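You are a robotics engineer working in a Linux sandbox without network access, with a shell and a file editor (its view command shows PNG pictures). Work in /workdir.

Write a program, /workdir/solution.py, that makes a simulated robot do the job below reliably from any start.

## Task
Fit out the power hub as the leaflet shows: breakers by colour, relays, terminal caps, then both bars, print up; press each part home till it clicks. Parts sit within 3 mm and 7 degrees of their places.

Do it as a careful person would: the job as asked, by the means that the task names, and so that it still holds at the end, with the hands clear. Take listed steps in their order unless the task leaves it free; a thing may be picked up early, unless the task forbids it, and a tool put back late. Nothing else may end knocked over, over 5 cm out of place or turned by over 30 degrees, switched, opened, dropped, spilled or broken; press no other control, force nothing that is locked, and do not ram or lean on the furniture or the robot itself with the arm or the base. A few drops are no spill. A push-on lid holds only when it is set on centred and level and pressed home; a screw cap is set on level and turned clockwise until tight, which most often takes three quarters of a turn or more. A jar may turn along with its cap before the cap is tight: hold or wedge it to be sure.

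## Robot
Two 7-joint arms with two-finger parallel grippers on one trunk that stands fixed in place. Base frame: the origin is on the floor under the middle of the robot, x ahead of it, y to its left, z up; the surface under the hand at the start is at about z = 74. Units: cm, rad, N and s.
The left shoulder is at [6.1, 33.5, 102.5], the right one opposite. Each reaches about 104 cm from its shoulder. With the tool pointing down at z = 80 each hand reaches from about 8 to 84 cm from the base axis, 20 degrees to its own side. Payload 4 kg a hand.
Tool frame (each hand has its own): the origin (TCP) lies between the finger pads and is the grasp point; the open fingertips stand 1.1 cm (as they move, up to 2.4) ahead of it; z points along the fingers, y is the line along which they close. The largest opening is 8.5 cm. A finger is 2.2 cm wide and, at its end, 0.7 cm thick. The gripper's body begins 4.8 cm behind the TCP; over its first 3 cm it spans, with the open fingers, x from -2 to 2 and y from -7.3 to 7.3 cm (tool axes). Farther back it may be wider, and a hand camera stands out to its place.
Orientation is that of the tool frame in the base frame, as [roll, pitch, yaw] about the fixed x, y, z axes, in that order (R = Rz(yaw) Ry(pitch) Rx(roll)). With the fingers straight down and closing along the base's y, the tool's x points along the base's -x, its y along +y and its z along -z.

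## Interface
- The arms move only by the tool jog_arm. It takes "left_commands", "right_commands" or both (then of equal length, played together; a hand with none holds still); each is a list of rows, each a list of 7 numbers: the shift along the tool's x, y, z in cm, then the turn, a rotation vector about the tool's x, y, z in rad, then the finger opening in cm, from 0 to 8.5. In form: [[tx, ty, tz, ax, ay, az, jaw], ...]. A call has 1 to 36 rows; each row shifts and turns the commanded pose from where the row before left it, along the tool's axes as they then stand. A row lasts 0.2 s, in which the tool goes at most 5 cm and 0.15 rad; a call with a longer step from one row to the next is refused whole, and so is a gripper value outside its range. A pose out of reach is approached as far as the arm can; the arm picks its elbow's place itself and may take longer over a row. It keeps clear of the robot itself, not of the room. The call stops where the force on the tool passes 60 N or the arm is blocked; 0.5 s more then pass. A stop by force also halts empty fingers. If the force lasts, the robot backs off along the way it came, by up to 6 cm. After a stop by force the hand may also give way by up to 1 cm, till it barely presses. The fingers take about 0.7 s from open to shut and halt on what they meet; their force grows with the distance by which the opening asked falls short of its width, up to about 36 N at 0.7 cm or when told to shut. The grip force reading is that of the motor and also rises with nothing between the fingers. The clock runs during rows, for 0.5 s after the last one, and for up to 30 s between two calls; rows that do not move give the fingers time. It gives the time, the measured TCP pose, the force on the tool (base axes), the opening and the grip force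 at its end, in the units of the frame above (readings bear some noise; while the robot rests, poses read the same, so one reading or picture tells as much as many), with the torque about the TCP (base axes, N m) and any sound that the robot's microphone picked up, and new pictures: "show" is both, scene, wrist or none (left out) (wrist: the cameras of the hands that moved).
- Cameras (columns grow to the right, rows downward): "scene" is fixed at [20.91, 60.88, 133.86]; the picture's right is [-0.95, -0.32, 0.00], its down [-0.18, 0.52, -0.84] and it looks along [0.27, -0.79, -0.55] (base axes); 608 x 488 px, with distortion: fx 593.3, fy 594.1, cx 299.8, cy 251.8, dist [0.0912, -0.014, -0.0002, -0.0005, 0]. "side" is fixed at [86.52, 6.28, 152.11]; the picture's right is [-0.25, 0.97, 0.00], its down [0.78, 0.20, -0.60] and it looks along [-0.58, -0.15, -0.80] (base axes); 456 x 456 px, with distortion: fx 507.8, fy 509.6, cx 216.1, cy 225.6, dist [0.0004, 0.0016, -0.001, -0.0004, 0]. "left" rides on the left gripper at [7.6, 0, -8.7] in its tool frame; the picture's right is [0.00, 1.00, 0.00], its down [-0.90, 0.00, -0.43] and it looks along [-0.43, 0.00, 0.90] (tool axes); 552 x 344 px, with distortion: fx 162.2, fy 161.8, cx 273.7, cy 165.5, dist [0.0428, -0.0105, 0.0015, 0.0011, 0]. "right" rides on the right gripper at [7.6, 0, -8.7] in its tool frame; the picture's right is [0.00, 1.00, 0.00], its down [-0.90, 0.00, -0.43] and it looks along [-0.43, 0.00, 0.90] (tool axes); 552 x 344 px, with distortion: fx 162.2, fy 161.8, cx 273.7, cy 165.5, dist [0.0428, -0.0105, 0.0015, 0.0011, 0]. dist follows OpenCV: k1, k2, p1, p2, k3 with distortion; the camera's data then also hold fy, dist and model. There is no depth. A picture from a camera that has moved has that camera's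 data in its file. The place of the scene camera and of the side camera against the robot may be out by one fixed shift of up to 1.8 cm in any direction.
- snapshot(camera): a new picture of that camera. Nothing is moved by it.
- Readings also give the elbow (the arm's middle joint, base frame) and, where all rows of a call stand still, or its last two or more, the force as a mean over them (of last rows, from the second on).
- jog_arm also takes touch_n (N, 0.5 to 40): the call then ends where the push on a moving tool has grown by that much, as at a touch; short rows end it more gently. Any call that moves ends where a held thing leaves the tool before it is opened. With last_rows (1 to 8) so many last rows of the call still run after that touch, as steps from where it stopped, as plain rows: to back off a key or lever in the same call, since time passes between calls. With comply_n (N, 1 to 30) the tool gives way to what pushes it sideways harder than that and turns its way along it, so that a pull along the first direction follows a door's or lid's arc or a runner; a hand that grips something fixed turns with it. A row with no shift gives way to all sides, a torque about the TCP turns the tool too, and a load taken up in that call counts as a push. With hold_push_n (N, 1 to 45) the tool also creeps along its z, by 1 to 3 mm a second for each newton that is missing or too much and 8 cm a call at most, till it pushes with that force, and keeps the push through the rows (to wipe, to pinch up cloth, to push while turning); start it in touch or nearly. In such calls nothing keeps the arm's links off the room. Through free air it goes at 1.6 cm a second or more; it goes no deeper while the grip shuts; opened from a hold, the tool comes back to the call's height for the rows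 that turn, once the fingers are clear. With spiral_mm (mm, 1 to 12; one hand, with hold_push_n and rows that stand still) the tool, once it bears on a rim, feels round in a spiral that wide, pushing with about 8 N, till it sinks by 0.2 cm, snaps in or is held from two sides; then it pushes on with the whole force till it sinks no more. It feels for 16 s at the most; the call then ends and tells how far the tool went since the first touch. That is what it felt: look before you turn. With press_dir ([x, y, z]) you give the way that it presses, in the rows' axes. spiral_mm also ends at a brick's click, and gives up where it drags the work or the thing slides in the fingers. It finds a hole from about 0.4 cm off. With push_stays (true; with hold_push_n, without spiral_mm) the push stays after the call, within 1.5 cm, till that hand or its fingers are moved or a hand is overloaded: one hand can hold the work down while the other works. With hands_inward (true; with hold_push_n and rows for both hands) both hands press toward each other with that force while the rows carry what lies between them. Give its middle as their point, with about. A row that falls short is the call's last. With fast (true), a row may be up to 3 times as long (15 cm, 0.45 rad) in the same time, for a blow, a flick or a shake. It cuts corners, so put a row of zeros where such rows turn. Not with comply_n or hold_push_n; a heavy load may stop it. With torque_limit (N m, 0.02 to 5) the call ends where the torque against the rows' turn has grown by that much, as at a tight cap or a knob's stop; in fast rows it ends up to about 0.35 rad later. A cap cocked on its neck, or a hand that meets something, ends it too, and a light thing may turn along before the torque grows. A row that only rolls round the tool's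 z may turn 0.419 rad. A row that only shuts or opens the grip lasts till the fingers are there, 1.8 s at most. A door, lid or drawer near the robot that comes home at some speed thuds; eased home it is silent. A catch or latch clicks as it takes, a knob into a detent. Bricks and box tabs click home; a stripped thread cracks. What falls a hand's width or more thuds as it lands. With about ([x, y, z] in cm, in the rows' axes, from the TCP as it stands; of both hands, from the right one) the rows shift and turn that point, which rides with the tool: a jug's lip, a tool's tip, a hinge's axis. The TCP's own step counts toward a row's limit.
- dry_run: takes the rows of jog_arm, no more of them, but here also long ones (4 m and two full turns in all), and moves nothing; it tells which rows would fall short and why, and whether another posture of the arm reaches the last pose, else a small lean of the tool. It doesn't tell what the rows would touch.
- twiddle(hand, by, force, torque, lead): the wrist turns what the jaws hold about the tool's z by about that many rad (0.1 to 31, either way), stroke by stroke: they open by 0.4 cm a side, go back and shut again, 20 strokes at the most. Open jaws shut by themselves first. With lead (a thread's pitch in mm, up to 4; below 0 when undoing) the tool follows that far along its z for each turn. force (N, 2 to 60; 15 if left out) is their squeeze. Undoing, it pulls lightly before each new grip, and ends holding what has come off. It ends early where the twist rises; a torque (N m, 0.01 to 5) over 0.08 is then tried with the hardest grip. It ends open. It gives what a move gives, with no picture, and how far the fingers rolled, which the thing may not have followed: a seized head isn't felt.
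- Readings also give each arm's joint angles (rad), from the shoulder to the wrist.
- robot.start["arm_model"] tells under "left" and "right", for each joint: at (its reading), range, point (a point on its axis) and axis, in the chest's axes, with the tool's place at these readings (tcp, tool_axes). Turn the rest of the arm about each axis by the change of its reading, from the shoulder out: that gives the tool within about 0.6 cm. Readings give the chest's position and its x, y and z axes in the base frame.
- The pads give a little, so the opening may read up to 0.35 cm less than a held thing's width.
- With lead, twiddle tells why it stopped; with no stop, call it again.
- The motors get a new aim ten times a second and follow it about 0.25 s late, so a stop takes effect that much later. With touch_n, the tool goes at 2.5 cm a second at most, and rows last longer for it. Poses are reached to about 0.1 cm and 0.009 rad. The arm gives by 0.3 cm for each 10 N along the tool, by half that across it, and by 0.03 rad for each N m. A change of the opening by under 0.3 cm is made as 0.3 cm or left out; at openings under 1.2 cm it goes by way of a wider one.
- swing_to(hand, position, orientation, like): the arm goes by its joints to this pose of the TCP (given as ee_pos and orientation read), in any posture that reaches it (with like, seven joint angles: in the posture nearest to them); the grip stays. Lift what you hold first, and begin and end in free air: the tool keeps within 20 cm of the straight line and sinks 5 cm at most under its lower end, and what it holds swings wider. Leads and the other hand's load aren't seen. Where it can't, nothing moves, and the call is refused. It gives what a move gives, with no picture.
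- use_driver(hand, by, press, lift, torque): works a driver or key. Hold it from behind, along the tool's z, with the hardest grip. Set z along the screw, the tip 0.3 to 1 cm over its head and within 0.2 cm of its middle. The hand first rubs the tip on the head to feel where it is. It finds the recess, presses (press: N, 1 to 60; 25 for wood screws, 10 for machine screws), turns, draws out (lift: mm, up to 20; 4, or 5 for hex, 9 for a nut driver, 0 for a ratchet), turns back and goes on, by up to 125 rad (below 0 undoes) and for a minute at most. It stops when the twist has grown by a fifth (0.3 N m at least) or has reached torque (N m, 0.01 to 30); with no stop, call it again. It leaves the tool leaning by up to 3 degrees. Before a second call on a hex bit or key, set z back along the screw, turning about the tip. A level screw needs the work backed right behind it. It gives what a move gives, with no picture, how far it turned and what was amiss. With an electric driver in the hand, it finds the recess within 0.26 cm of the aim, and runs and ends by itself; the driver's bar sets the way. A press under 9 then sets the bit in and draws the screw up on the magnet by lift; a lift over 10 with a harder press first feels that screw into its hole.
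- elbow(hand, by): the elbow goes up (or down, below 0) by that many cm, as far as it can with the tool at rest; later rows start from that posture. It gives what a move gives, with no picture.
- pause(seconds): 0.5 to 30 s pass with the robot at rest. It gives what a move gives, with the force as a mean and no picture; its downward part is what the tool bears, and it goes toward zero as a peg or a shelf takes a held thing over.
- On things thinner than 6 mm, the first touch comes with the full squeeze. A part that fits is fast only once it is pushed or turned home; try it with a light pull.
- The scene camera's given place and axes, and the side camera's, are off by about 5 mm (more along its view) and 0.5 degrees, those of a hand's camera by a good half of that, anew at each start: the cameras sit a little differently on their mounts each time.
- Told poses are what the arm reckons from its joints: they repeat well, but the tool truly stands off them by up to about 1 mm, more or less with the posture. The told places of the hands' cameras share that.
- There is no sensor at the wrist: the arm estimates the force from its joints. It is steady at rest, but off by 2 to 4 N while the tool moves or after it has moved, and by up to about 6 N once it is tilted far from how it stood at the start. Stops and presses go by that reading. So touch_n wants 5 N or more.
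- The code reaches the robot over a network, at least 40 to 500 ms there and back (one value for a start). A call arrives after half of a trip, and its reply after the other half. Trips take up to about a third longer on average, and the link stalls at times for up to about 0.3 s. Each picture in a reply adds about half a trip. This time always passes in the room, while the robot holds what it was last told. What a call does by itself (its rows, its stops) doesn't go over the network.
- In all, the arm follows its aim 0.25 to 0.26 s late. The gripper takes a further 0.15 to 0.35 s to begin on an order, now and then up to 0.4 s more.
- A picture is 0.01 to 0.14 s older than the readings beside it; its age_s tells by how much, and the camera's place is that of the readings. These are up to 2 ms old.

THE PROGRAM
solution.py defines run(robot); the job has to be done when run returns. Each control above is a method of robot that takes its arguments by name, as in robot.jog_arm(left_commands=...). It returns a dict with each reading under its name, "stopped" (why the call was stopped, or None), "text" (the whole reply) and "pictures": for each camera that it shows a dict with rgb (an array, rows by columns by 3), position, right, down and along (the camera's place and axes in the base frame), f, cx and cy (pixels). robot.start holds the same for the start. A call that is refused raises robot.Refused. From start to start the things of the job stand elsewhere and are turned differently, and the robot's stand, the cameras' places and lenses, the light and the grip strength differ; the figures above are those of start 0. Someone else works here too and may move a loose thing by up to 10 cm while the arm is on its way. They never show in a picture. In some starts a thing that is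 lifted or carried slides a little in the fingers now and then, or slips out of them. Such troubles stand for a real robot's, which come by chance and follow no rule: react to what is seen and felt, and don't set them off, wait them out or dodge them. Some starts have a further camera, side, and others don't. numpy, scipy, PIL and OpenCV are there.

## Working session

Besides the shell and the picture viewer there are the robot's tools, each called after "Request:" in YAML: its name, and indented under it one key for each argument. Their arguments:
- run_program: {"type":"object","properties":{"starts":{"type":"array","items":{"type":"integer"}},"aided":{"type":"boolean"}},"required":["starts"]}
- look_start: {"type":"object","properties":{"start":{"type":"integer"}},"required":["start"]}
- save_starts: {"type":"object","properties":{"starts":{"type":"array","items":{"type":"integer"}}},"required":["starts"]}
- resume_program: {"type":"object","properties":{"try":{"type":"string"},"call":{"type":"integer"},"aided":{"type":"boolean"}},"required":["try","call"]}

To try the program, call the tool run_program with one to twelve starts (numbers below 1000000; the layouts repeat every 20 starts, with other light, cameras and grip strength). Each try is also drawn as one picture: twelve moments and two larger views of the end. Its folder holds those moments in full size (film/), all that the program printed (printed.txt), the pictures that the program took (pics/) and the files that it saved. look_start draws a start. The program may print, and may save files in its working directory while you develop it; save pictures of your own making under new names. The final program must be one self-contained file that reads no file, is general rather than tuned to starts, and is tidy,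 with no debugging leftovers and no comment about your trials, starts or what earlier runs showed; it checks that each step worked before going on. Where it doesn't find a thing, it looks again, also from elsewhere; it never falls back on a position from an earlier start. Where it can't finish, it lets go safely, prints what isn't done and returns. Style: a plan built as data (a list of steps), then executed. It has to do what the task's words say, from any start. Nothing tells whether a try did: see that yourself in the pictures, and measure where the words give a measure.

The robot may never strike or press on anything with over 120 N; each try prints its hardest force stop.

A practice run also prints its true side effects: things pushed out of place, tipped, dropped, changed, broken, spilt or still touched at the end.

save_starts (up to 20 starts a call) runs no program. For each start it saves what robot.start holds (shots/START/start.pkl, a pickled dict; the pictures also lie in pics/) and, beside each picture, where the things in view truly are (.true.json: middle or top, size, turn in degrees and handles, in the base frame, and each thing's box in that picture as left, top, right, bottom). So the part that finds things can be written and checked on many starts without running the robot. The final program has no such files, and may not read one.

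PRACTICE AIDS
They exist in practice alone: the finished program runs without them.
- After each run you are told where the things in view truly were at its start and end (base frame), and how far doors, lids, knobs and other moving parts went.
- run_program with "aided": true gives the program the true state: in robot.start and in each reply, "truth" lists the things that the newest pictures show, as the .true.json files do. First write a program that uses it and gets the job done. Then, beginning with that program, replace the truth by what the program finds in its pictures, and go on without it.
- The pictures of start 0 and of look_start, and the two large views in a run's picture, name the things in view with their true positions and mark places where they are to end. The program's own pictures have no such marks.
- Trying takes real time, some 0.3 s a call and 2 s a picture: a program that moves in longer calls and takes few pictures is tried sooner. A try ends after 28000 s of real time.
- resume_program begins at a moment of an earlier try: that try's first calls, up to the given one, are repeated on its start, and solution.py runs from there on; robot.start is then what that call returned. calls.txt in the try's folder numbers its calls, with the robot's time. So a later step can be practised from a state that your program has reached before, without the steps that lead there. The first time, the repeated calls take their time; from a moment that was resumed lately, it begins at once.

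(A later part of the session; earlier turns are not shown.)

```bash
cd /workdir; cat src/c_parts.py
```

```text
# ------------------------------------------------------------------ finding the parts

class Part(namedtuple("Part", "colour centre axes")):
    """A part's body: its middle, and its u, v and z axes as columns."""

    @property
    def kind(self):
        return KIND_OF[self.colour]

    @property
    def yaw(self):
        level = 0 if abs(self.axes[2, 0]) < 0.7 else 1
        return np.arctan2(self.axes[1, level], self.axes[0, level]) - level * np.pi / 2

    @property
    def top(self):
        return self.centre + self.axes[:, 2] * self.kind.size[2] / 2

    def place(self, points):
        return self.centre + np.asarray(points) @ self.axes.T

    def moved(self, twist):
        return Part(self.colour, self.centre + twist[:3], Rotation.from_rotvec(twist[3:]).as_matrix() @ self.axes)

    def corners(self):
        half = np.array(self.kind.size) / 2
        if self.kind is CAP:
            around = np.arange(24) * np.pi / 12
            return np.array([(r * np.cos(a), r * np.sin(a), z) for a in around
                             for r, z in ((half[0], -half[2]), (half[0], half[2] - 0.15), (half[0] - 0.1, half[2]))])
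        return half * np.array([(a, b, c) for a in (-1, 1) for b in (-1, 1) for c in (-1, 1)])


Sighting = namedtuple("Sighting", "worth part")


def upright(colour, xy, top, yaw):
    return Part(colour, np.r_[xy[:2], top - KIND_OF[colour].size[2] / 2], spin(yaw))


def colour_map(view, colour):
    """For each pixel, from 0 to 1, how much it has this colour."""
    hue, sat, val = np.moveaxis(cv2.cvtColor(cv2.GaussianBlur(view.rgb, (0, 0), 0.5), cv2.COLOR_RGB2HSV), -1, 0)
    hue = (hue + 60) % 360 - 60

    def band(a, b, c, d):
        return ramp(hue, a, b) * ramp(hue, d, c)

    wood = band(26, 31, 43, 47) * ramp(sat, 0.25, 0.33) * ramp(sat, 0.66, 0.58)
    light = val / (np.median(val[wood > 0.5]) if (wood > 0.5).sum() > 200 else 170.0)
    lit, glare = ramp(val, 12, 25), ramp(light, 0.6, 0.9)
    maps = {
        "wood": lambda: band(22, 26, 45, 52) * ramp(sat, 0.25, 0.35) * ramp(sat, 0.8, 0.68) * ramp(light, 0.2, 0.35),
        "orange": lambda: lit * np.maximum(band(8, 12, 24, 28) * ramp(sat, 0.62, 0.76),
                                           band(8, 11, 20, 24) * ramp(sat, 0.35, 0.45) * ramp(light, 0.9, 1.1)),
        "yellow": lambda: lit * np.maximum(band(35, 40, 55, 65) * ramp(sat, 0.58, 0.72),
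                                           band(42, 45, 55, 65) * ramp(sat, 0.35, 0.45) * ramp(light, 1.0, 1.15)),
        "green": lambda: lit * band(65, 95, 160, 175) * ramp(sat + 0.12 * glare, 0.18, 0.32),
        "blue": lambda: lit * band(185, 205, 250, 270) * ramp(sat + 0.1 * glare, 0.16, 0.28),
        "red": lambda: lit * band(-25, -15, 8, 15) * ramp(sat + 0.2 * glare, 0.38, 0.52),
        "black": lambda: ramp(light, 0.75, 0.55) * cv2.dilate(
            ramp(light, 0.62, 0.48) * ramp(sat * light, 0.13, 0.08) * ramp(sat, 0.45, 0.33), np.ones((3, 3))),
        "white": lambda: ramp(light, 0.55, 0.75) * ramp(sat, 0.28, 0.18),
    }
    return maps[colour]().astype(np.float32)


def outline(view, part, spacing=0.15, corners=None):
    """Points of the part's outline in its own frame, with their pixels and outward normals."""
    corners = part.corners() if corners is None else corners
    q = (part.place(corners) - view.origin) @ view.axes.T
    flat = q[:, :2] / np.maximum(q[:, 2:], 1.0)
    hull = corners[cv2.convexHull((flat * 1000).astype(np.float32), returnPoints=False).ravel()]
    points, ahead = [], []
    for a, b in zip(hull, np.roll(hull, -1, 0)):
        length = np.linalg.norm(b - a)
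        count = int(min(max(length / spacing, 1), 40))
        along = a + np.outer((np.arange(count) + 0.5) / count, b - a)
        points.append(along)
        ahead.append(along + 0.01 * (b - a) / length)
    points = np.concatenate(points)
    pixels = view.project(part.place(points))
    tangent = view.project(part.place(np.concatenate(ahead))) - pixels
    return points, pixels, tangent[:, ::-1] * (1, -1) / (np.linalg.norm(tangent, axis=1, keepdims=True) + 1e-9)


def edges(view, part):
    """As outline, with the rim of the face that is uppermost, which light and shade seldom blur."""
    corners, up = part.corners(), np.round(part.axes[2] / np.abs(part.axes[2]).max() * 0.501)
    face = corners[corners @ up > (corners @ up).max() - 0.01]
    rims = [outline(view, part)] + ([outline(view, part, corners=face)] if len(face) >= 4 else [])
    return [np.concatenate(column) for column in zip(*rims)]


def likeness(view, part, tint, wood=None):
    """How well the part's outline encloses the colour, from 0 to 1; with wood, it must lie on wood."""
    pixels = outline(view, part, 0.5)[1]
    if view.unhidden(pixels).mean() < 0.4 or pixels.min() < -200:
        return 0.0
    low = np.maximum(pixels.min(0).astype(int) - 7, 0)
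    high = np.minimum(pixels.max(0).astype(int) + 9, tint.shape[::-1])
    window = np.s_[low[1]:high[1], low[0]:high[0]]
    fine = np.zeros(((high - low) * 4)[::-1], np.uint8)
    cv2.fillConvexPoly(fine, cv2.convexHull(np.round((pixels - low) * 4 + 1.5).astype(np.int32)), 255)
    inside = cv2.resize(fine, tuple(high - low), interpolation=cv2.INTER_AREA) / 255.0
    seen = view.unhidden(np.dstack(np.meshgrid(np.arange(low[0], high[0]), np.arange(low[1], high[1]))))
    away = cv2.distanceTransform((inside < 0.5).astype(np.uint8), cv2.DIST_L2, 3)
    near, colour = seen & (away < 4), tint[window]
    score = np.minimum(inside, colour)[near].sum() / (np.maximum(inside, colour)[near].sum() + 1e-6)
    ring = seen & (away > 2.5) & (away < 6.5)
    if wood is not None and ring.any():
        score *= ramp(wood[window][ring].mean(), *((0.1, 0.35) if part.kind.blades else (0.3, 0.7)))
    return float(score)


def edge_offsets(view, tint, pixels, normals, reach):
    """How far along each normal the colour's edge lies, and how clear it is."""
    steps = np.arange(-reach - 2, reach + 2.1, 0.5)
    rays = pixels[:, None] + normals[:, None] * steps[None, :, None]
    rgb, colour = view.sample(view.rgb, rays), view.sample(tint, rays)
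    change = np.linalg.norm(rgb[:, 4:] - rgb[:, :-4], axis=2)
    leaves = np.clip(colour[:, :-8] - colour[:, 8:], 0, 1)
    crest = (change[:, 2:-2] >= change[:, 1:-3]) & (change[:, 2:-2] >= change[:, 3:-1])
    merit = crest * np.sqrt(change[:, 2:-2]) * (leaves + 0.1) * np.exp(-0.5 * (steps[4:-4] / reach) ** 2)
    best, each = merit.argmax(1), np.arange(len(pixels))
    a, b, c = (change[each, best + 2 + k] for k in (-1, 0, 1))
    offset = steps[best + 4] + 0.25 * np.clip((a - c) / np.minimum(a - 2 * b + c, -1e-6), -1, 1)
    return offset, ramp(b, 10, 40) * (0.3 + 0.7 * leaves[each, best]) * crest[each, best]


def search_edges(view, part, tint, shifts, turns):
    """The part after that shift and turn which lay its edges best on the picture's."""
    best = (-1.0, part)
    for twist in turns:
        turned = part.moved(twist)
        points, _, normals = edges(view, turned)
        pixels = view.project(turned.place(points) + shifts[:, None])
        inner, outer = pixels - 1.3 * normals, pixels + 1.3 * normals
        change = np.linalg.norm(view.sample(view.rgb, inner) - view.sample(view.rgb, outer), axis=2)
        merit = np.sqrt(np.minimum(change, 90)) * (0.25 + view.sample(tint, pixels - 2.0 * normals))
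        facing = np.stack([np.clip(normals @ way, 0, 1) ** 2 for way in ((1, 0), (-1, 0), (0, 1), (0, -1))], 1)
        score = np.log(merit @ facing / (facing.sum(0) + 1e-6) + 0.5).sum(1)
        if score.max() > best[0]:
            best = (score.max(), turned._replace(centre=turned.centre + shifts[score.argmax()]))
    return best[1]


def fit_outline(view, part, tint, freedoms, reaches=(4.0, 2.5, 1.5), between_fingers=False):
    """The part moved onto its outline in the picture, and the share of the outline that agrees.

    freedoms: the twists (shift, turn) by which it may be off, each as long as it is likely to be.
    """
    freedoms = np.array(freedoms, float)
    x, agreeing = np.zeros(len(freedoms)), 0.0
    for reach in reaches:
        points, pixels, normals = edges(view, part.moved(x @ freedoms))
        offset, weight = edge_offsets(view, tint, pixels, normals, reach)
        seen = np.ones(len(pixels), bool) if between_fingers else view.unhidden(pixels)
        target, weight = pixels + normals * offset[:, None], weight * seen
        for _ in range(4):
            def across(y):
                return ((view.project(part.moved(y @ freedoms).place(points)) - target) * normals).sum(1)

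            error = across(x)
            slope = np.array([(across(x + 0.01 * e) - error) / 0.01 for e in np.eye(len(x))]).T
            trust = weight / (1 + (error / (0.35 * reach)) ** 2) / 0.6 ** 2
            x = x - np.linalg.solve(slope.T @ (slope * trust[:, None]) + np.eye(len(x)), slope.T @ (trust * error) + x)
        agreeing = ((np.abs(error) < 0.9) & (weight > 0.15)).sum() / max(seen.sum(), 1)
    return part.moved(x @ freedoms), float(agreeing)


def shift(direction, by):
    return np.r_[np.asarray(direction) * by, 0, 0, 0]


def turn(axis, by):
    return np.r_[0, 0, 0, np.asarray(axis) * by]


LEVEL_FREEDOMS = (shift((1, 0, 0), 1.0), shift((0, 1, 0), 1.0), turn(UP, 0.3))


def colour_spots(view, tint, colour, hub):
    """Places on the bench in front of and beside the hub where the colour gathers."""
    kind, cell = KIND_OF[colour], 0.2
    u, v = grid((-36, -42), (16, 42), cell)
    points = hub.point(u, v, kind.rest - kind.size[2] / 2)
    pixels = view.project(points)
    flat = view.sample(tint, pixels) * view.unhidden(pixels)
    if kind is BAR:
        responses = []
        for yaw in np.arange(0, np.pi, np.pi / 36):
            a, b = np.moveaxis(np.abs(Hub(0, 0, yaw).local(np.dstack(grid((-9.6,) * 2, (9.6,) * 2, cell)))), -1, 0)
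            inner, outer = (a < 0.7) & (b < 7.8), (a < 1.9) & (b < 9.2) & ((a > 1.3) | (b > 8.3))
            responses.append(cv2.filter2D(flat, -1, (inner / inner.sum() - outer / outer.sum()).astype(np.float32)))
        response, least, apart = np.max(responses, 0), 0.45, 13
    else:
        response = cv2.GaussianBlur(flat, (0, 0), 0.6 / cell) - cv2.GaussianBlur(flat, (0, 0), 1.8 / cell)
        least, apart = 0.17, 11
    tops = (response >= cv2.dilate(response, np.ones((apart, apart), np.uint8))) & (response > least)
    return points[tops][np.argsort(-response[tops])][:14]


def best_guess(view, tint, poses):
    return max(poses, key=lambda part: likeness(view, part, tint))


def find_parts(view, colour, hub):
    """The loose parts of a colour that the view shows, as (likeness, part)."""
    kind, tint, wood = KIND_OF[colour], colour_map(view, colour), colour_map(view, "wood")
    turns = {BREAKER: np.arange(12) / 12, RELAY: np.arange(4) / 8, CAP: [0.0], BAR: np.arange(36) / 36}[kind]
    found = []
    for spot in colour_spots(view, tint, colour, hub):
        part = best_guess(view, tint, [upright(colour, spot, kind.rest, np.pi * t) for t in turns])
        part, _ = fit_outline(view, part, tint, LEVEL_FREEDOMS)
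        found.append((likeness(view, part, tint, wood), relay_by_its_print(view, part) if kind is RELAY else part))
    return found



def relay_by_its_print(view, part):
    """The relay turned so that the two lines printed on it run along its v axis."""
    across, along = grid((-0.1, -0.9), (0.1, 0.9), 0.05)
    strip = np.dstack([across, along, np.full(along.shape, RELAY.size[2] / 2)])
    return min((part, part.moved(turn(UP, np.pi / 2))),
               key=lambda relay: view.sample(view.rgb, view.project(relay.place(strip))).mean())


def look_closely(view, part):
    """A part that was seen from afar, as a near view shows it: (likeness, part)."""
    tint = colour_map(view, part.colour)
    most, step = {BREAKER: (0.6, 0.06), RELAY: (0.8, 0.08), CAP: (0.0, 1.0), BAR: (0.12, 0.015)}[part.kind]
    shifts = np.dstack(grid((-1.2, -1.2), (1.2, 1.2), 0.1)).reshape(-1, 2) @ np.eye(2, 3)
    part = search_edges(view, part, tint, shifts, [turn(UP, by) for by in np.arange(-most, most + 0.001, step)])
    part, _ = fit_outline(view, part, tint, LEVEL_FREEDOMS, (1.5, 1.5))
    if part.kind is RELAY:
        part = relay_by_its_print(view, part)
    return likeness(view, part, tint), part


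def look_at_held(view, part, tool):
    """The held part as the view shows it, and the share of its outline that agrees."""
    x, y, z = tool.T
    freedoms = (shift(x, 0.15), shift(y, 0.03), shift(z, 0.015), turn(y, 0.01), turn(UP, 0.005))
    return fit_outline(view, part, colour_map(view, part.colour), freedoms, (3.0, 2.0, 1.5), between_fingers=True)
```

```bash
cd /workdir; cat src/d_arm.py
```

```text
# ------------------------------------------------------------------ the arms

TIP = 2.4                               # from the TCP to the ends of the fingers
FINGER_HALF = 1.1
CAMERA = np.array([7.6, 0.0, -8.7])     # in the tool's frame
GAZE = np.array([-0.154, 0.0, 0.988])   # toward the middle of what the camera sees past the fingers
SHOULDER = np.array([6.1, 33.5, 102.5])
WRIST = 31.0                            # from the TCP back to the wrist
REACH = (28.0, 71.5)                    # from the shoulder to the wrist
TWIST = (0.15, 5.3)                     # what the last joint allows, from the arm's own bearing
CRUISE = 87.0                           # height of the TCP at which a held part clears everything
WIDE = 8.5
ELBOW_OUT = (-0.8, 0.45, -0.9, 1.6, 0.4, 1.4, 2.5)     # joint angles; the two arms mirror each other


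class Trouble(Exception):
    """A step didn't work."""


class Pose(namedtuple("Pose", "at yaw lean")):
    """The tool's pose; yaw counts whole turns, lean tips the fingers ahead about their closing line."""

    @property
    def axes(self):
        return Rotation.from_euler("ZY", (self.yaw, -self.lean)).as_matrix() * (-1, 1, -1)

    def place(self, points):
        return self.at + np.asarray(points) @ self.axes.T

    def shifted(self, by):
        return self._replace(at=self.at + by)

    def at_height(self, z):
        return self._replace(at=np.r_[self.at[:2], z])


def pose_with(tool_point, place, yaw, lean):
    """The pose that puts a point of the tool at a place."""
    return Pose(place - Pose(np.zeros(3), yaw, lean).place(tool_point), yaw, lean)


class Arm:
    def __init__(self, robot, hand):
        self.robot, self.hand = robot, hand
        self.side = 1 if hand == "left" else -1
        self.shoulder = robot.start["chest position"] + SHOULDER * (1, self.side, 0)
        self.fix, self.white = np.zeros(6), np.ones(3)
        self.hub = self.deck_pattern = None
        self.reply, self.jaw, self.yaw = robot.start, WIDE, 0.0
        self.heard, self.parked = [], False

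    def reading(self, name):
        return np.asarray(self.reply[f"{self.hand}_{name}"], float)

    @property
    def axes(self):
        return Rotation.from_euler("xyz", self.reading("orientation")).as_matrix()

    @property
    def pose(self):
        axes = self.axes
        yaw = self.yaw + wrap(np.arctan2(-axes[0, 1], axes[1, 1]) - self.yaw)
        return Pose(self.reading("ee_pos"), yaw, np.arcsin(axes[:, 2] @ spin(yaw)[:, 0]))

    @property
    def gap(self):
        return float(self.reading("finger_gap"))

    @property
    def force(self):
        return self.reading("mean force" if f"{self.hand}_mean force" in self.reply else "contact_force")

    def reachable(self, pose):
        """The pose with its yaw wound as the wrist can take it, or None if the arm can't get there."""
        wrist = pose.place((0, 0, -WRIST)) - self.shoulder
        raised = wrist + UP * max(CRUISE - pose.at[2], 0)
        bearing = np.arctan2(wrist[1], wrist[0])
        twist = (self.side * (pose.yaw - bearing)) % (2 * np.pi)
        if np.linalg.norm(wrist) < REACH[0] or np.linalg.norm(raised) > REACH[1] or not TWIST[0] <= twist <= TWIST[1]:
            return None
        return pose._replace(yaw=bearing + self.side * twist)

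    def viewpoint(self, target, distance, yaw):
        """A pose in reach from which the camera sees the target, with about this yaw."""
        for more in (0.0, 0.3, 0.6, 0.9):
            for lean in (0.0, 0.1, -0.1, 0.2, -0.2, 0.3, -0.3, 0.4, -0.4, 0.5):
                pose = self.reachable(pose_with(CAMERA + distance * GAZE, target, self.side * (yaw + more), lean))
                if pose and pose.at[2] > CRUISE - 2.5:
                    return pose
        return None

    def play(self, rows, **options):
        for first in range(0, len(rows), 36):
            last = first + 36 >= len(rows)
            chunk = [[*map(float, row[:6]), float(min(row[6], WIDE))] for row in rows[first:first + 36]]
            extras = {k: x for k, x in options.items() if last or k != "show"}
            self.reply = self.robot.jog_arm(**{f"{self.hand}_commands": chunk}, **extras)
            self.heard += re.findall(r"snap|pop|click|thud", "".join(re.findall(r"heard:.*", self.reply["text"])))
            if self.reply["stopped"]:
                break
        return self.reply["stopped"]

    def still(self, count=1):
        return [[0, 0, 0, 0, 0, 0, self.jaw]] * count

    def step(self, by, pace=4.5):
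        """Rows that shift the tool's aim by a vector of the base frame."""
        count = max(int(np.ceil(np.linalg.norm(by) / pace)), 1)
        return [[*(np.asarray(by) @ self.axes / count), 0, 0, 0, self.jaw]] * count

    def within_reach(self, pose):
        """The pose, shifted level toward or from the shoulder as far as the arm needs."""
        wrist = pose.place((0, 0, -WRIST)) - self.shoulder
        level = np.linalg.norm(wrist[:2])
        least, most = np.sqrt(np.maximum((np.array(REACH) + (-0.6, 0.6)) ** 2 - wrist[2] ** 2, 1.0))
        return pose.shifted(np.r_[wrist[:2] * (np.clip(level, least, most) / level - 1), 0])

    def path(self, poses, pace=4.5):
        """Rows from where the tool stands through the poses, with a rest at each."""
        start, rows = self.pose, []
        at, axes = start.at, self.axes
        for end in poses:
            shift_by, yaw_by, lean_by = (b - a for a, b in zip(start, end))
            count = int(np.ceil(max(np.linalg.norm(shift_by) / pace, (abs(yaw_by) + abs(lean_by)) / 0.135, 1)))
            for share in np.arange(1, count + 1) / count:
                ahead = Pose(start.at + share * shift_by, start.yaw + share * yaw_by, start.lean + share * lean_by)
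                ahead = self.within_reach(ahead) if share < 1 else ahead
                parts = int(np.linalg.norm(ahead.at - at) // 4.9) + 1
                twist = Rotation.from_matrix(axes.T @ ahead.axes).as_rotvec() / parts
                for k in range(parts):
                    turned = axes @ Rotation.from_rotvec(k * twist).as_matrix()
                    rows.append([*((ahead.at - at) @ turned / parts), *twist, self.jaw])
                at, axes = ahead.at, ahead.axes
            rows += self.still()
            start = end
        return rows

    def swing(self, goal):
        """Go to the goal by the joints, into the posture with the elbow up and out."""
        orientation = Rotation.from_matrix(goal.axes).as_euler("xyz")
        self.reply = self.robot.swing_to(hand=self.hand, position=goal.at.tolist(), orientation=orientation.tolist(),
                                         like=list(ELBOW_OUT))
        self.yaw = goal.yaw

    def move(self, *poses, pace=4.5, **options):
        rows, begun = self.path(poses, pace), self.pose.yaw
        stopped = self.play(rows, **options)
        self.yaw = poses[-1].yaw if not stopped else self.yaw_by_wrist(begun)
        return stopped

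    def yaw_by_wrist(self, near):
        """The yaw, with its whole turns, after a move that was cut short."""
        self.yaw = near
        pose = self.pose
        wrist = pose.place((0, 0, -WRIST)) - self.shoulder
        middle = np.arctan2(wrist[1], wrist[0]) + self.side * np.mean(TWIST)
        return middle + wrap(pose.yaw - middle)

    def travel(self, goal, **options):
        """Go up, across and down to the goal."""
        here = self.pose
        near = np.linalg.norm((goal.at - here.at)[:2]) < 1.0 and abs(goal.yaw - here.yaw) < 0.2
        way = [] if near else [end.at_height(CRUISE) for end in (here, goal) if end.at[2] < CRUISE - 0.5]
        stopped = self.move(*way, goal, **options)
        if stopped:
            raise Trouble(f"the {self.hand} arm was stopped: {stopped}")
        if np.linalg.norm(self.pose.at - goal.at) > 1.5:
            raise Trouble(f"the {self.hand} arm fell short of its goal")

    def settle(self, goal, within=0.05):
        """Take up what the arm still lacks of the goal; it runs a little past each aim."""
        for _ in range(4):
            here = self.pose
            lack = goal.at - here.at
            if np.abs(lack / (1, 1, 2)).max() < within and abs(goal.yaw - here.yaw) < 0.006:
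                return
            self.move(goal.shifted(-np.clip(0.55 * lack, -0.045, 0.045)))

    def open_to(self, jaw):
        self.jaw = jaw
        self.play(self.still(2))

    def view(self):
        """The picture that came with the last move, else a new one."""
        pictures = self.reply.get("pictures") or {}
        if self.hand not in pictures:
            pictures = self.robot.snapshot(camera=self.hand)["pictures"]
        return View(pictures[self.hand], self.fix, self.white)


# ------------------------------------------------------------------ choosing a grip

Box = namedtuple("Box", "centre axes half")
Grip = namedtuple("Grip", "cost arm part pick put width")
ROOM_TO_TAKE, ROOM_TO_LET_GO = 1.0, 0.5     # opening beyond the part's width
LEAN_COST = 12.0


def box_of(part):
    return Box(part.centre, part.axes, np.array(part.kind.size) / 2)


def hub_boxes(hub):
    def box(u, v, half, top):
        return Box(hub.point(u, v, (TABLE + top) / 2), spin(hub.yaw), np.r_[half, (top - TABLE) / 2])

    posts = [box(u, BAR_V + end, (r, r), top) for u in (NEAR, FAR) for end in (-BAR_HOLE, BAR_HOLE)
             for r, top in ((0.55, DECK + 2.3), (0.3, DECK + 3.2))]
    return posts + [box(0, 0, HUB_HALF, DECK), box(0, 0, PLATE_HALF, PLATE), box(0, BAR_V, (6.3, 5.9), DECK - 0.4)]


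def seated(hub, seat):
    return upright(seat.colour, hub.point(seat.u, seat.v), KIND_OF[seat.colour].home, hub.yaw)


def hand_points(gap):
    """Points on the fingers and the camera, in the tool's frame."""
    profile = ((0, 0.7), (0.5, 0.85), (1.0, 1.03), (1.5, 1.25), (2.0, 1.43), (2.5, 1.52), (3.5, 1.7), (5, 3), (7, 4.5))
    fingers = [(x, side * (gap / 2 + share * thick), TIP - height) for height, thick in profile
               for x in (-FINGER_HALF, -0.55, 0, 0.55, FINGER_HALF) for side in (-1, 1) for share in (0, 0.5, 1)]
    return np.array(fingers + [CAMERA + (x, y, 2.3) for x in (-2.5, 0, 2.5) for y in (-3, -1, 1, 3)])


def clearance(points, boxes):
    least = np.inf
    for box in boxes:
        beyond = np.abs((points - box.centre) @ box.axes) - box.half
        least = min(least, (np.linalg.norm(np.maximum(beyond, 0), axis=1) + np.minimum(beyond.max(1), 0)).min())
    return least


def grip_pose(part, heading, lean, offset):
    """The pose in which the fingers hold an upright part, offset along it from its middle."""
    depth = part.kind.bite - FINGER_HALF * abs(np.sin(lean))
    return pose_with((0, 0, TIP), part.top - depth * UP + offset * spin(heading)[:, 0], heading, lean)


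def grips(arm, part, goal, obstacles):
    """The ways in which the arm can take an upright part and lead it to its goal."""
    kind, half_turns = part.kind, (0, np.pi)
    if kind is CAP:
        around = np.arange(12) * np.pi / 6
        choices = [(around, around, kind.size[1], 0.0)]
    else:
        turns = {BREAKER: (0,), RELAY: (0, 1), BAR: (1,)}[kind]
        offsets = (0, 1.5, -1.5, 3, -3, 4.5, -4.5, 6, -6) if kind is BAR else (0,)
        choices = [([part.yaw + k * np.pi / 2 + h for h in half_turns],
                    [goal.yaw + k * np.pi / 2 + h for h in half_turns], kind.size[1 - k], offset)
                   for k in turns for offset in offsets]
    led_in = goal._replace(centre=goal.centre + UP * (kind.mouth - kind.home - kind.enter))

    def best_end(body, headings, lean, offset, points):
        near = [box for box in obstacles if np.linalg.norm(box.centre - body.centre) < 20 + box.half.max()]
        ends = []
        for pose in filter(None, (arm.reachable(grip_pose(body, heading, lean, offset)) for heading in headings)):
            room = clearance(pose.place(points), near)
            if room > -0.05:
                across = max(-arm.side * pose.at[1], 0)
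                ends.append((5 * ramp(room, 0.7, 0.0) + 0.2 * abs(pose.yaw) + 0.008 * across ** 2, pose))
        return min(ends, key=lambda end: end[0], default=None)

    for lean in sorted(np.arange(-0.5, 0.51, 0.05).round(2), key=abs):
        for taking, leaving, width, offset in choices:
            put = best_end(led_in, leaving, lean, offset, hand_points(width + ROOM_TO_LET_GO))
            pick = put and best_end(part, taking, lean, offset, hand_points(width + ROOM_TO_TAKE))
            if pick:
                yield Grip(pick[0] + put[0] + LEAN_COST * abs(lean) + 0.4 * abs(offset), arm, part, pick[1], put[1], width)


def in_hand(grip, pose):
    """The part in the tool's frame, once the fingers have centred and squared it."""
    part = grip.part
    square = 0.0 if part.kind is CAP else wrap(pose.yaw - part.yaw, np.pi / 2)
    return Part(part.colour, (part.centre - pose.at) @ pose.axes * (1, 0, 1), pose.axes.T @ spin(square) @ part.axes)


def leading_pose(pose, part, goal):
    """The tool's pose that has the part, held as it is seen, upright and led into its goal."""
    kind = part.kind
    heading = spin(pose.yaw)[:, 0]
    yaw = pose.yaw + (0.0 if kind is CAP else wrap(goal.yaw - part.yaw, np.pi))
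    lean = pose.lean + np.arcsin(part.axes[:, 2] @ heading)
    foot = np.array([0, 0, -kind.size[2] / 2 - kind.blades])
    target = goal.place(foot) + UP * (kind.mouth - kind.home - kind.enter)
    return pose_with((part.place(foot) - pose.at) @ pose.axes, target, yaw, lean)
```

```bash
cd /workdir; cat src/e_job.py
```

```text
# ------------------------------------------------------------------ the job

PARKED = np.array([42.0, 41.0, 105.0])
LOOKOUTS = ((57, 0), (69, 0), (46, 0), (60, 14), (60, -14))
HUB_VIEWS = ((0.0, 17), (0.9, 24), (1.6, 17), (3.1, 19))        # yaw, distance
BENCH_VIEWS = ((-19, 14), (-4, 19))                             # u, and v to the arm's own side
LOOK = 4.5                                                      # height of the last look over a grip
HOPS = ((0, 0), (0, 0.14), (0, -0.14), (0.22, 0), (-0.22, 0), (0.2, 0.15), (-0.2, -0.15), (0.2, -0.15),
        (-0.2, 0.15), (0, 0.3), (0, -0.3), (0.42, 0), (-0.42, 0))
HARDEST_PRESS = 48.0


class Job:
    def __init__(self, robot):
        self.arms = [Arm(robot, "left"), Arm(robot, "right")]
        self.hub = self.active = None
        self.robot = robot  #dev
        self.loose, self.racks, self.fitted = [], [], []

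    # -- taking turns

    def stand_ready(self):
        for arm in self.arms:
            arm.swing(Pose(PARKED * (1, arm.side, 1), arm.side * 0.5, 0.0))
            print("ready", arm.reading("joint angles"), arm.pose.at)  #dev
            arm.parked = True

    def park(self, arm):
        if not arm.parked:
            arm.travel(Pose(PARKED * (1, arm.side, 1), arm.side * np.clip(arm.side * arm.pose.yaw, 0.5, 3.2), 0.0))
            arm.parked = True

    def use(self, arm):
        for other in self.arms:
            if other is not arm:
                self.park(other)
        self.active, arm.parked = arm, False

    def look(self, arm, target, distance, yaw=0.0):
        pose = arm.viewpoint(target, distance, yaw)
        if pose is None:
            return None
        self.use(arm)
        arm.travel(pose, show="wrist")
        return arm.view()

    # -- getting to know the bench

    def find_hub(self):
        for arm in self.arms:
            for x, y in LOOKOUTS:
                view = self.look(arm, np.array([x, y, DECK]), 37)
                if view:
                    hub, count = max((lock_on_hub(view, guess) for guess in guess_hub(view)), key=lambda lock: lock[1])
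                    print("hub", np.round(hub, 2), count)  #dev
                    if count >= 12:
                        view = self.look(arm, hub.point(0, 0), 22) or view
                        near = [Hub(*hub.point(0, v)[:2], hub.yaw) for v in (0, -2.4, 2.4)]
                        hub, count = max((lock_on_hub(view, guess) for guess in near), key=lambda lock: lock[1])
                        print("  close", np.round(hub, 2), count)  #dev
                        if count >= 18:
                            self.hub = hub
                            return
        raise Trouble("the hub wasn't found")

    def calibrate(self, index):
        """Learn how a hand's camera sits, and what the deck looks like to it."""
        arm = self.arms[index]
        views = [self.look(arm, self.hub.point(0, 0), distance, yaw) for yaw, distance in HUB_VIEWS]
        pictures = [view.picture for view in views if view]
        found = calibrate(pictures, self.hub)
        if found is None:
            raise Trouble(f"the {arm.hand} camera's views of the hub don't agree")
        arm.fix, arm.hub = found
        self.hub = arm.hub
        views = [View(picture, arm.fix) for picture in pictures]
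        arm.white = deck_white(views, arm.hub)
        marks = np.ma.masked_invalid([deck_marks(view, arm.hub) for view in views])
        arm.deck_pattern = np.ma.median(marks, 0).filled(0).astype(np.float32)
        print("cal", arm.hand, arm.fix.round(3), np.round(arm.hub, 3), arm.white.round(2))  #dev

    def wanted(self, colour):
        return [seat for group in LEAFLET for seat in group if seat.colour == colour and seat not in self.fitted]

    def note_parts(self, view):
        """Add what the view shows to the list of loose parts."""
        for colour in filter(self.wanted, KIND_OF):
            for score, part in find_parts(view, colour, self.hub):
                if score < 0.3 or (np.abs(self.hub.local(part.centre)) < PLATE_HALF).all():
                    continue
                worth = score * ramp(np.linalg.norm(part.centre - view.origin), 90, 25)
                same = [old for old in self.loose
                        if old.part.colour == colour and np.linalg.norm(old.part.centre - part.centre) < 2.0]
                if all(old.worth < worth for old in same):
                    self.loose = [old for old in self.loose if not any(old is x for x in same)]
                    self.loose.append(Sighting(worth, part))

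    def survey(self, index):
        arm = self.arms[index]
        for u, v in BENCH_VIEWS:
            view = self.look(arm, self.hub.point(u, arm.side * v, RACK), 27)
            if view:
                self.note_parts(view)
        self.racks = [Box(np.r_[part.centre[:2], (TABLE + RACK) / 2], part.axes, np.array([2.2, 2.9, (RACK - TABLE) / 2]))
                      for colour in KIND_OF for part in self.candidates(colour) if part.kind.blades]
        print("loose", " ".join(f"{x.part.colour[:3]}:{x.worth:.2f}:{x.part.centre[0]:.1f},{x.part.centre[1]:.1f},{np.degrees(x.part.yaw):.0f}" for x in sorted(self.loose, key=lambda x: (x.part.colour, -x.worth))))  #dev

    def candidates(self, colour):
        ranked = sorted((seen for seen in self.loose if seen.part.colour == colour), key=lambda seen: -seen.worth)
        return [seen.part for seen in ranked[:len(self.wanted(colour))]]

    def forget(self, part):
        self.loose = [seen for seen in self.loose if seen.part is not part]

    def obstacles(self, but=None):
        parts = [part for colour in KIND_OF for part in self.candidates(colour) if part is not but]
        parts += [seated(self.hub, seat) for seat in self.fitted]
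        return hub_boxes(self.hub) + self.racks + [box_of(part) for part in parts]

    # -- taking a part

    def best_grip(self, part, seat):
        best, obstacles = None, self.obstacles(but=part)
        for arm in self.arms:
            for grip in grips(arm, part, seated(self.hub, seat), obstacles):
                grip = grip._replace(cost=grip.cost + (0.3 * abs(grip.pick.yaw - arm.yaw) if arm is self.active else 1.5))
                if best and LEAN_COST * abs(grip.pick.lean) > best.cost:
                    break
                if not best or grip.cost < best.cost:
                    best = grip
        return best

    def choose(self, seat):
        """The part for this seat that leaves the other seats of its colour parts in reach."""
        parts = self.candidates(seat.colour)
        if not parts:
            raise Trouble(f"no {seat.colour} part is in sight")
        seats = [seat] + [other for other in self.wanted(seat.colour) if other != seat][:len(parts) - 1]
        table = [[self.best_grip(part, other) for part in parts] for other in seats]
        order = linear_sum_assignment([[grip.cost if grip else 99.0 for grip in row] for row in table])[1]
        if not table[0][order[0]]:
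            raise Trouble(f"no {seat.colour} part can be gripped")
        return table[0][order[0]]

    def approach(self, seat):
        """Bring a hand over a part for the seat and see from there how it stands."""
        grip = self.choose(seat)
        for _ in range(4):
            arm, stance = grip.arm, grip.pick.shifted(LOOK * UP)
            self.use(arm)
            arm.jaw = grip.width + ROOM_TO_TAKE
            arm.travel(stance, show="wrist")
            score, part = look_closely(arm.view(), grip.part)
            print(f"  look {arm.hand} {score:.2f} moved {(part.centre - grip.part.centre).round(2)} {np.degrees(part.yaw - grip.part.yaw):.1f} at {part.centre.round(2)} yaw {np.degrees(part.yaw):.1f}")  #dev
            self.forget(grip.part)
            if score < 0.3:
                raise Trouble(f"the {seat.colour} part isn't where it was")
            self.loose.append(Sighting(1 + score, part))
            grip = self.best_grip(part, seat)
            if grip is None:
                raise Trouble(f"the {seat.colour} part can't be gripped")
            if grip.arm is arm and np.linalg.norm((grip.pick.at - stance.at)[:2]) < 1.0 and (
                    abs(grip.pick.yaw - stance.yaw) < 0.2):
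                break
        return grip

    def take(self, grip):
        arm = grip.arm
        arm.jaw = grip.width + ROOM_TO_TAKE
        arm.travel(grip.pick.shifted((grip.part.kind.bite + 1.5) * UP))
        if arm.move(grip.pick, pace=0.6, touch_n=10):
            raise Trouble("the fingers met something on the way down")
        arm.settle(grip.pick, within=0.07)
        arm.open_to(0.0)
        print(f"  grip gap {arm.gap} off {(arm.pose.at - grip.pick.at).round(2)} F {arm.force} lean {grip.pick.lean} yaw {grip.pick.yaw:.2f}>{grip.put.yaw:.2f} cost {grip.cost:.1f}")  #dev
        if abs(arm.gap - grip.width) > 0.25:
            raise Trouble(f"the fingers closed to {arm.gap} cm instead of {grip.width}")
        self.forget(grip.part)
        held = in_hand(grip, arm.pose)
        if arm.move(arm.pose.shifted(2.0 * UP), pace=0.7):
            raise Trouble("the part didn't come up")
        return held

    # -- putting it in

    def line_up(self, grip, held, seat):
        """Carry the part over its seat; the pose that leads it in, from how both are seen there."""
        arm, kind = grip.arm, held.kind
        arm.travel(grip.put.shifted((kind.enter + 1.0) * UP), show="wrist")
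        view, here = arm.view(), arm.pose
        expected = Part(held.colour, here.at + arm.axes @ held.centre, arm.axes @ held.axes)
        part, agreeing = look_at_held(view, expected, arm.axes)
        known, seen = match_marks(view, arm.hub, arm.deck_pattern, SLITS + PRINTS)
        hub, count = shifted_hub(arm.hub, known, seen, (seat.u, seat.v)) if len(known) >= 4 else (arm.hub, 0)
        print(f"  held {agreeing:.2f} shift {((part.centre - expected.centre) @ arm.axes).round(2)} turn {(Rotation.from_matrix(part.axes @ expected.axes.T).as_rotvec() @ arm.axes).round(3)} marks {count}/{len(known)} {(hub.point(seat.u, seat.v) - arm.hub.point(seat.u, seat.v))[:2].round(2)} {hub.yaw - arm.hub.yaw:.3f}")  #dev
        return leading_pose(here, part, seated(hub if count >= 4 else arm.hub, seat))

    def lead_in(self, arm, put, kind):
        """Lower the held part into its seat, feeling round for it if it stands on the rim."""
        mouth = put.at[2] + kind.enter
        for hop in HOPS:
            above = put.at_height(mouth + 0.3).shifted(spin(self.hub.yaw) @ np.r_[hop, 0])
            arm.settle(above)
            aim, by = mouth - arm.pose.at[2], arm.pose.at[2] - put.at[2]
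            while by:
                if arm.play(arm.step(-by * UP, pace=0.3) + arm.still(3)):
                    raise Trouble("the part was stopped on its way in")
                aim, depth = aim + by, mouth - arm.pose.at[2]
                print(f"  lead {hop} aim {aim:.2f} depth {depth:.2f} off {(arm.pose.at - above.at)[:2].round(2)} F {arm.force}")  #dev
                if depth > kind.enter - 0.15:
                    if aim > kind.enter + 0.1 and "snap" not in arm.heard:
                        arm.play(arm.step((aim - kind.enter) * UP, pace=0.25))
                    return
                by = 0.45 if aim - depth < (1.4 if depth > 0.2 else 0.75) else 0.0
            arm.play(arm.step((aim + 0.3) * UP, pace=0.5))
        raise Trouble("the part didn't find its seat")

    def bear_down(self, arm, home):
        """Push down, harder and harder till the part clicks, and ease off; home is the TCP's height then."""
        aim = arm.pose.at[2]
        log = []  #dev
        for beyond in (0.3, 0.85, 1.4, 1.85, 2.2, 2.45, 2.65):
            stopped = arm.play(arm.step((home - beyond - aim) * UP, pace=0.45) + arm.still(2))
            aim = home - beyond
            log.append(f"{arm.pose.at[2] - home:.2f}/{arm.force[2]:.0f}")  #dev
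            if stopped or "snap" in arm.heard or arm.force[2] > HARDEST_PRESS or arm.pose.at[2] < home - 0.45:
                break
        print("  press", *log, arm.heard, stopped or "", f"lean {arm.pose.lean:.2f}")  #dev
        return [] if stopped else arm.step((arm.pose.at[2] - aim) * UP, pace=0.9)

    def let_go(self, arm, width, kind):
        arm.jaw = width + ROOM_TO_LET_GO
        arm.play(arm.still(2) + arm.step((kind.bite + 0.8) * UP, pace=0.6))

    def pressing_pose(self, seat):
        """An arm, and its pose with the shut fingertips on the middle of the seated part."""
        part, obstacles, points = seated(self.hub, seat), self.obstacles(), hand_points(0.0)
        options = []
        for arm in self.arms:
            top = seated(arm.hub, seat).top
            for lean in np.arange(-0.5, 0.51, 0.05):
                edge = (np.clip(lean / 0.1, -1, 1) * (FINGER_HALF - 0.2), 0, TIP)
                for yaw in part.yaw + np.arange(4) * np.pi / 2:
                    pose = arm.reachable(pose_with(edge, top, yaw, lean))
                    if pose and clearance(pose.place(points) + 0.4 * UP, obstacles) > 0.15:
                        away = abs(pose.yaw - arm.pose.yaw) + (0 if arm is self.active else 5)
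                        options.append((LEAN_COST * abs(lean) + 2 * away, arm, pose))
        if not options:
            raise Trouble("the part can't be pressed")
        return min(options, key=lambda option: option[0])[1:]

    def press(self, seat):
        """Press on the part, harder and harder till it clicks; whether it did."""
        arm, pose = self.pressing_pose(seat)
        self.use(arm)
        arm.jaw = 0.0
        arm.travel(pose.shifted(1.6 * UP))
        arm.heard.clear()
        ease_off = self.bear_down(arm, pose.at[2])
        arm.play(ease_off + arm.step(1.5 * UP))
        return "snap" in arm.heard

    def fit(self, seat):
        print("==", seat)  #dev
        grip = self.approach(seat)
        arm, kind = grip.arm, grip.part.kind
        held = self.take(grip)
        put = self.line_up(grip, held, seat)
        arm.heard.clear()
        self.lead_in(arm, put, kind)
        if kind is RELAY and "snap" not in arm.heard:
            arm.play(self.bear_down(arm, put.at[2] + kind.enter - kind.mouth + kind.home) + arm.still())
        self.let_go(arm, grip.width, kind)
        print("  heard", arm.heard) if "pop" in arm.heard else None  #dev
        clicked = "snap" in arm.heard and "pop" not in arm.heard
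        self.fitted.append(seat)
        if not clicked and not self.press(seat):
            print("  NO CLICK")  #dev

    def recover(self):
        arm = self.active
        self.robot.snapshot(camera=arm.hand)  #dev
        print('recover', arm.jaw, arm.gap)  #dev
        if arm.jaw == 0 and arm.gap > 0.5:
            arm.move(arm.pose.at_height(92), show="both")  #dev
            return False
        arm.jaw = max(arm.gap + ROOM_TO_LET_GO, 1.5)
        arm.move(arm.pose.at_height(max(arm.pose.at[2], CRUISE)), show="both")
        self.loose = []
        for index in (0, 1) if arm is self.arms[0] else (1, 0):
            self.survey(index)
        return True

    def withdraw(self):
        for arm in self.arms:
            self.park(arm)


def make_plan():
    plan = [("stand ready", Job.stand_ready, ()), ("find the hub", Job.find_hub, ())]
    for index, side in enumerate(("left", "right")):
        plan.append((f"sight the hub with the {side} camera", Job.calibrate, (index,)))
        plan.append((f"find the parts on the {side}", Job.survey, (index,)))
    for seat in (seat for group in LEAFLET for seat in group):
        row = "near" if seat.u == NEAR else "far"
        plan.append((f"fit the {seat.colour} {KIND_OF[seat.colour].name} at {seat.v} in the {row} row", Job.fit, (seat,)))
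    return plan + [("take the hands away", Job.withdraw, ())]


def run(robot):
    job, plan = Job(robot), make_plan()
    for done, (name, action, arguments) in enumerate(plan):
        for attempt in range(3):
            try:
                action(job, *arguments)
                break
            except Trouble as trouble:
                print(f"Could not {name}: {trouble}")
                if attempt == 2 or not job.recover():
                    return
    print("The hub is fitted out.")
```

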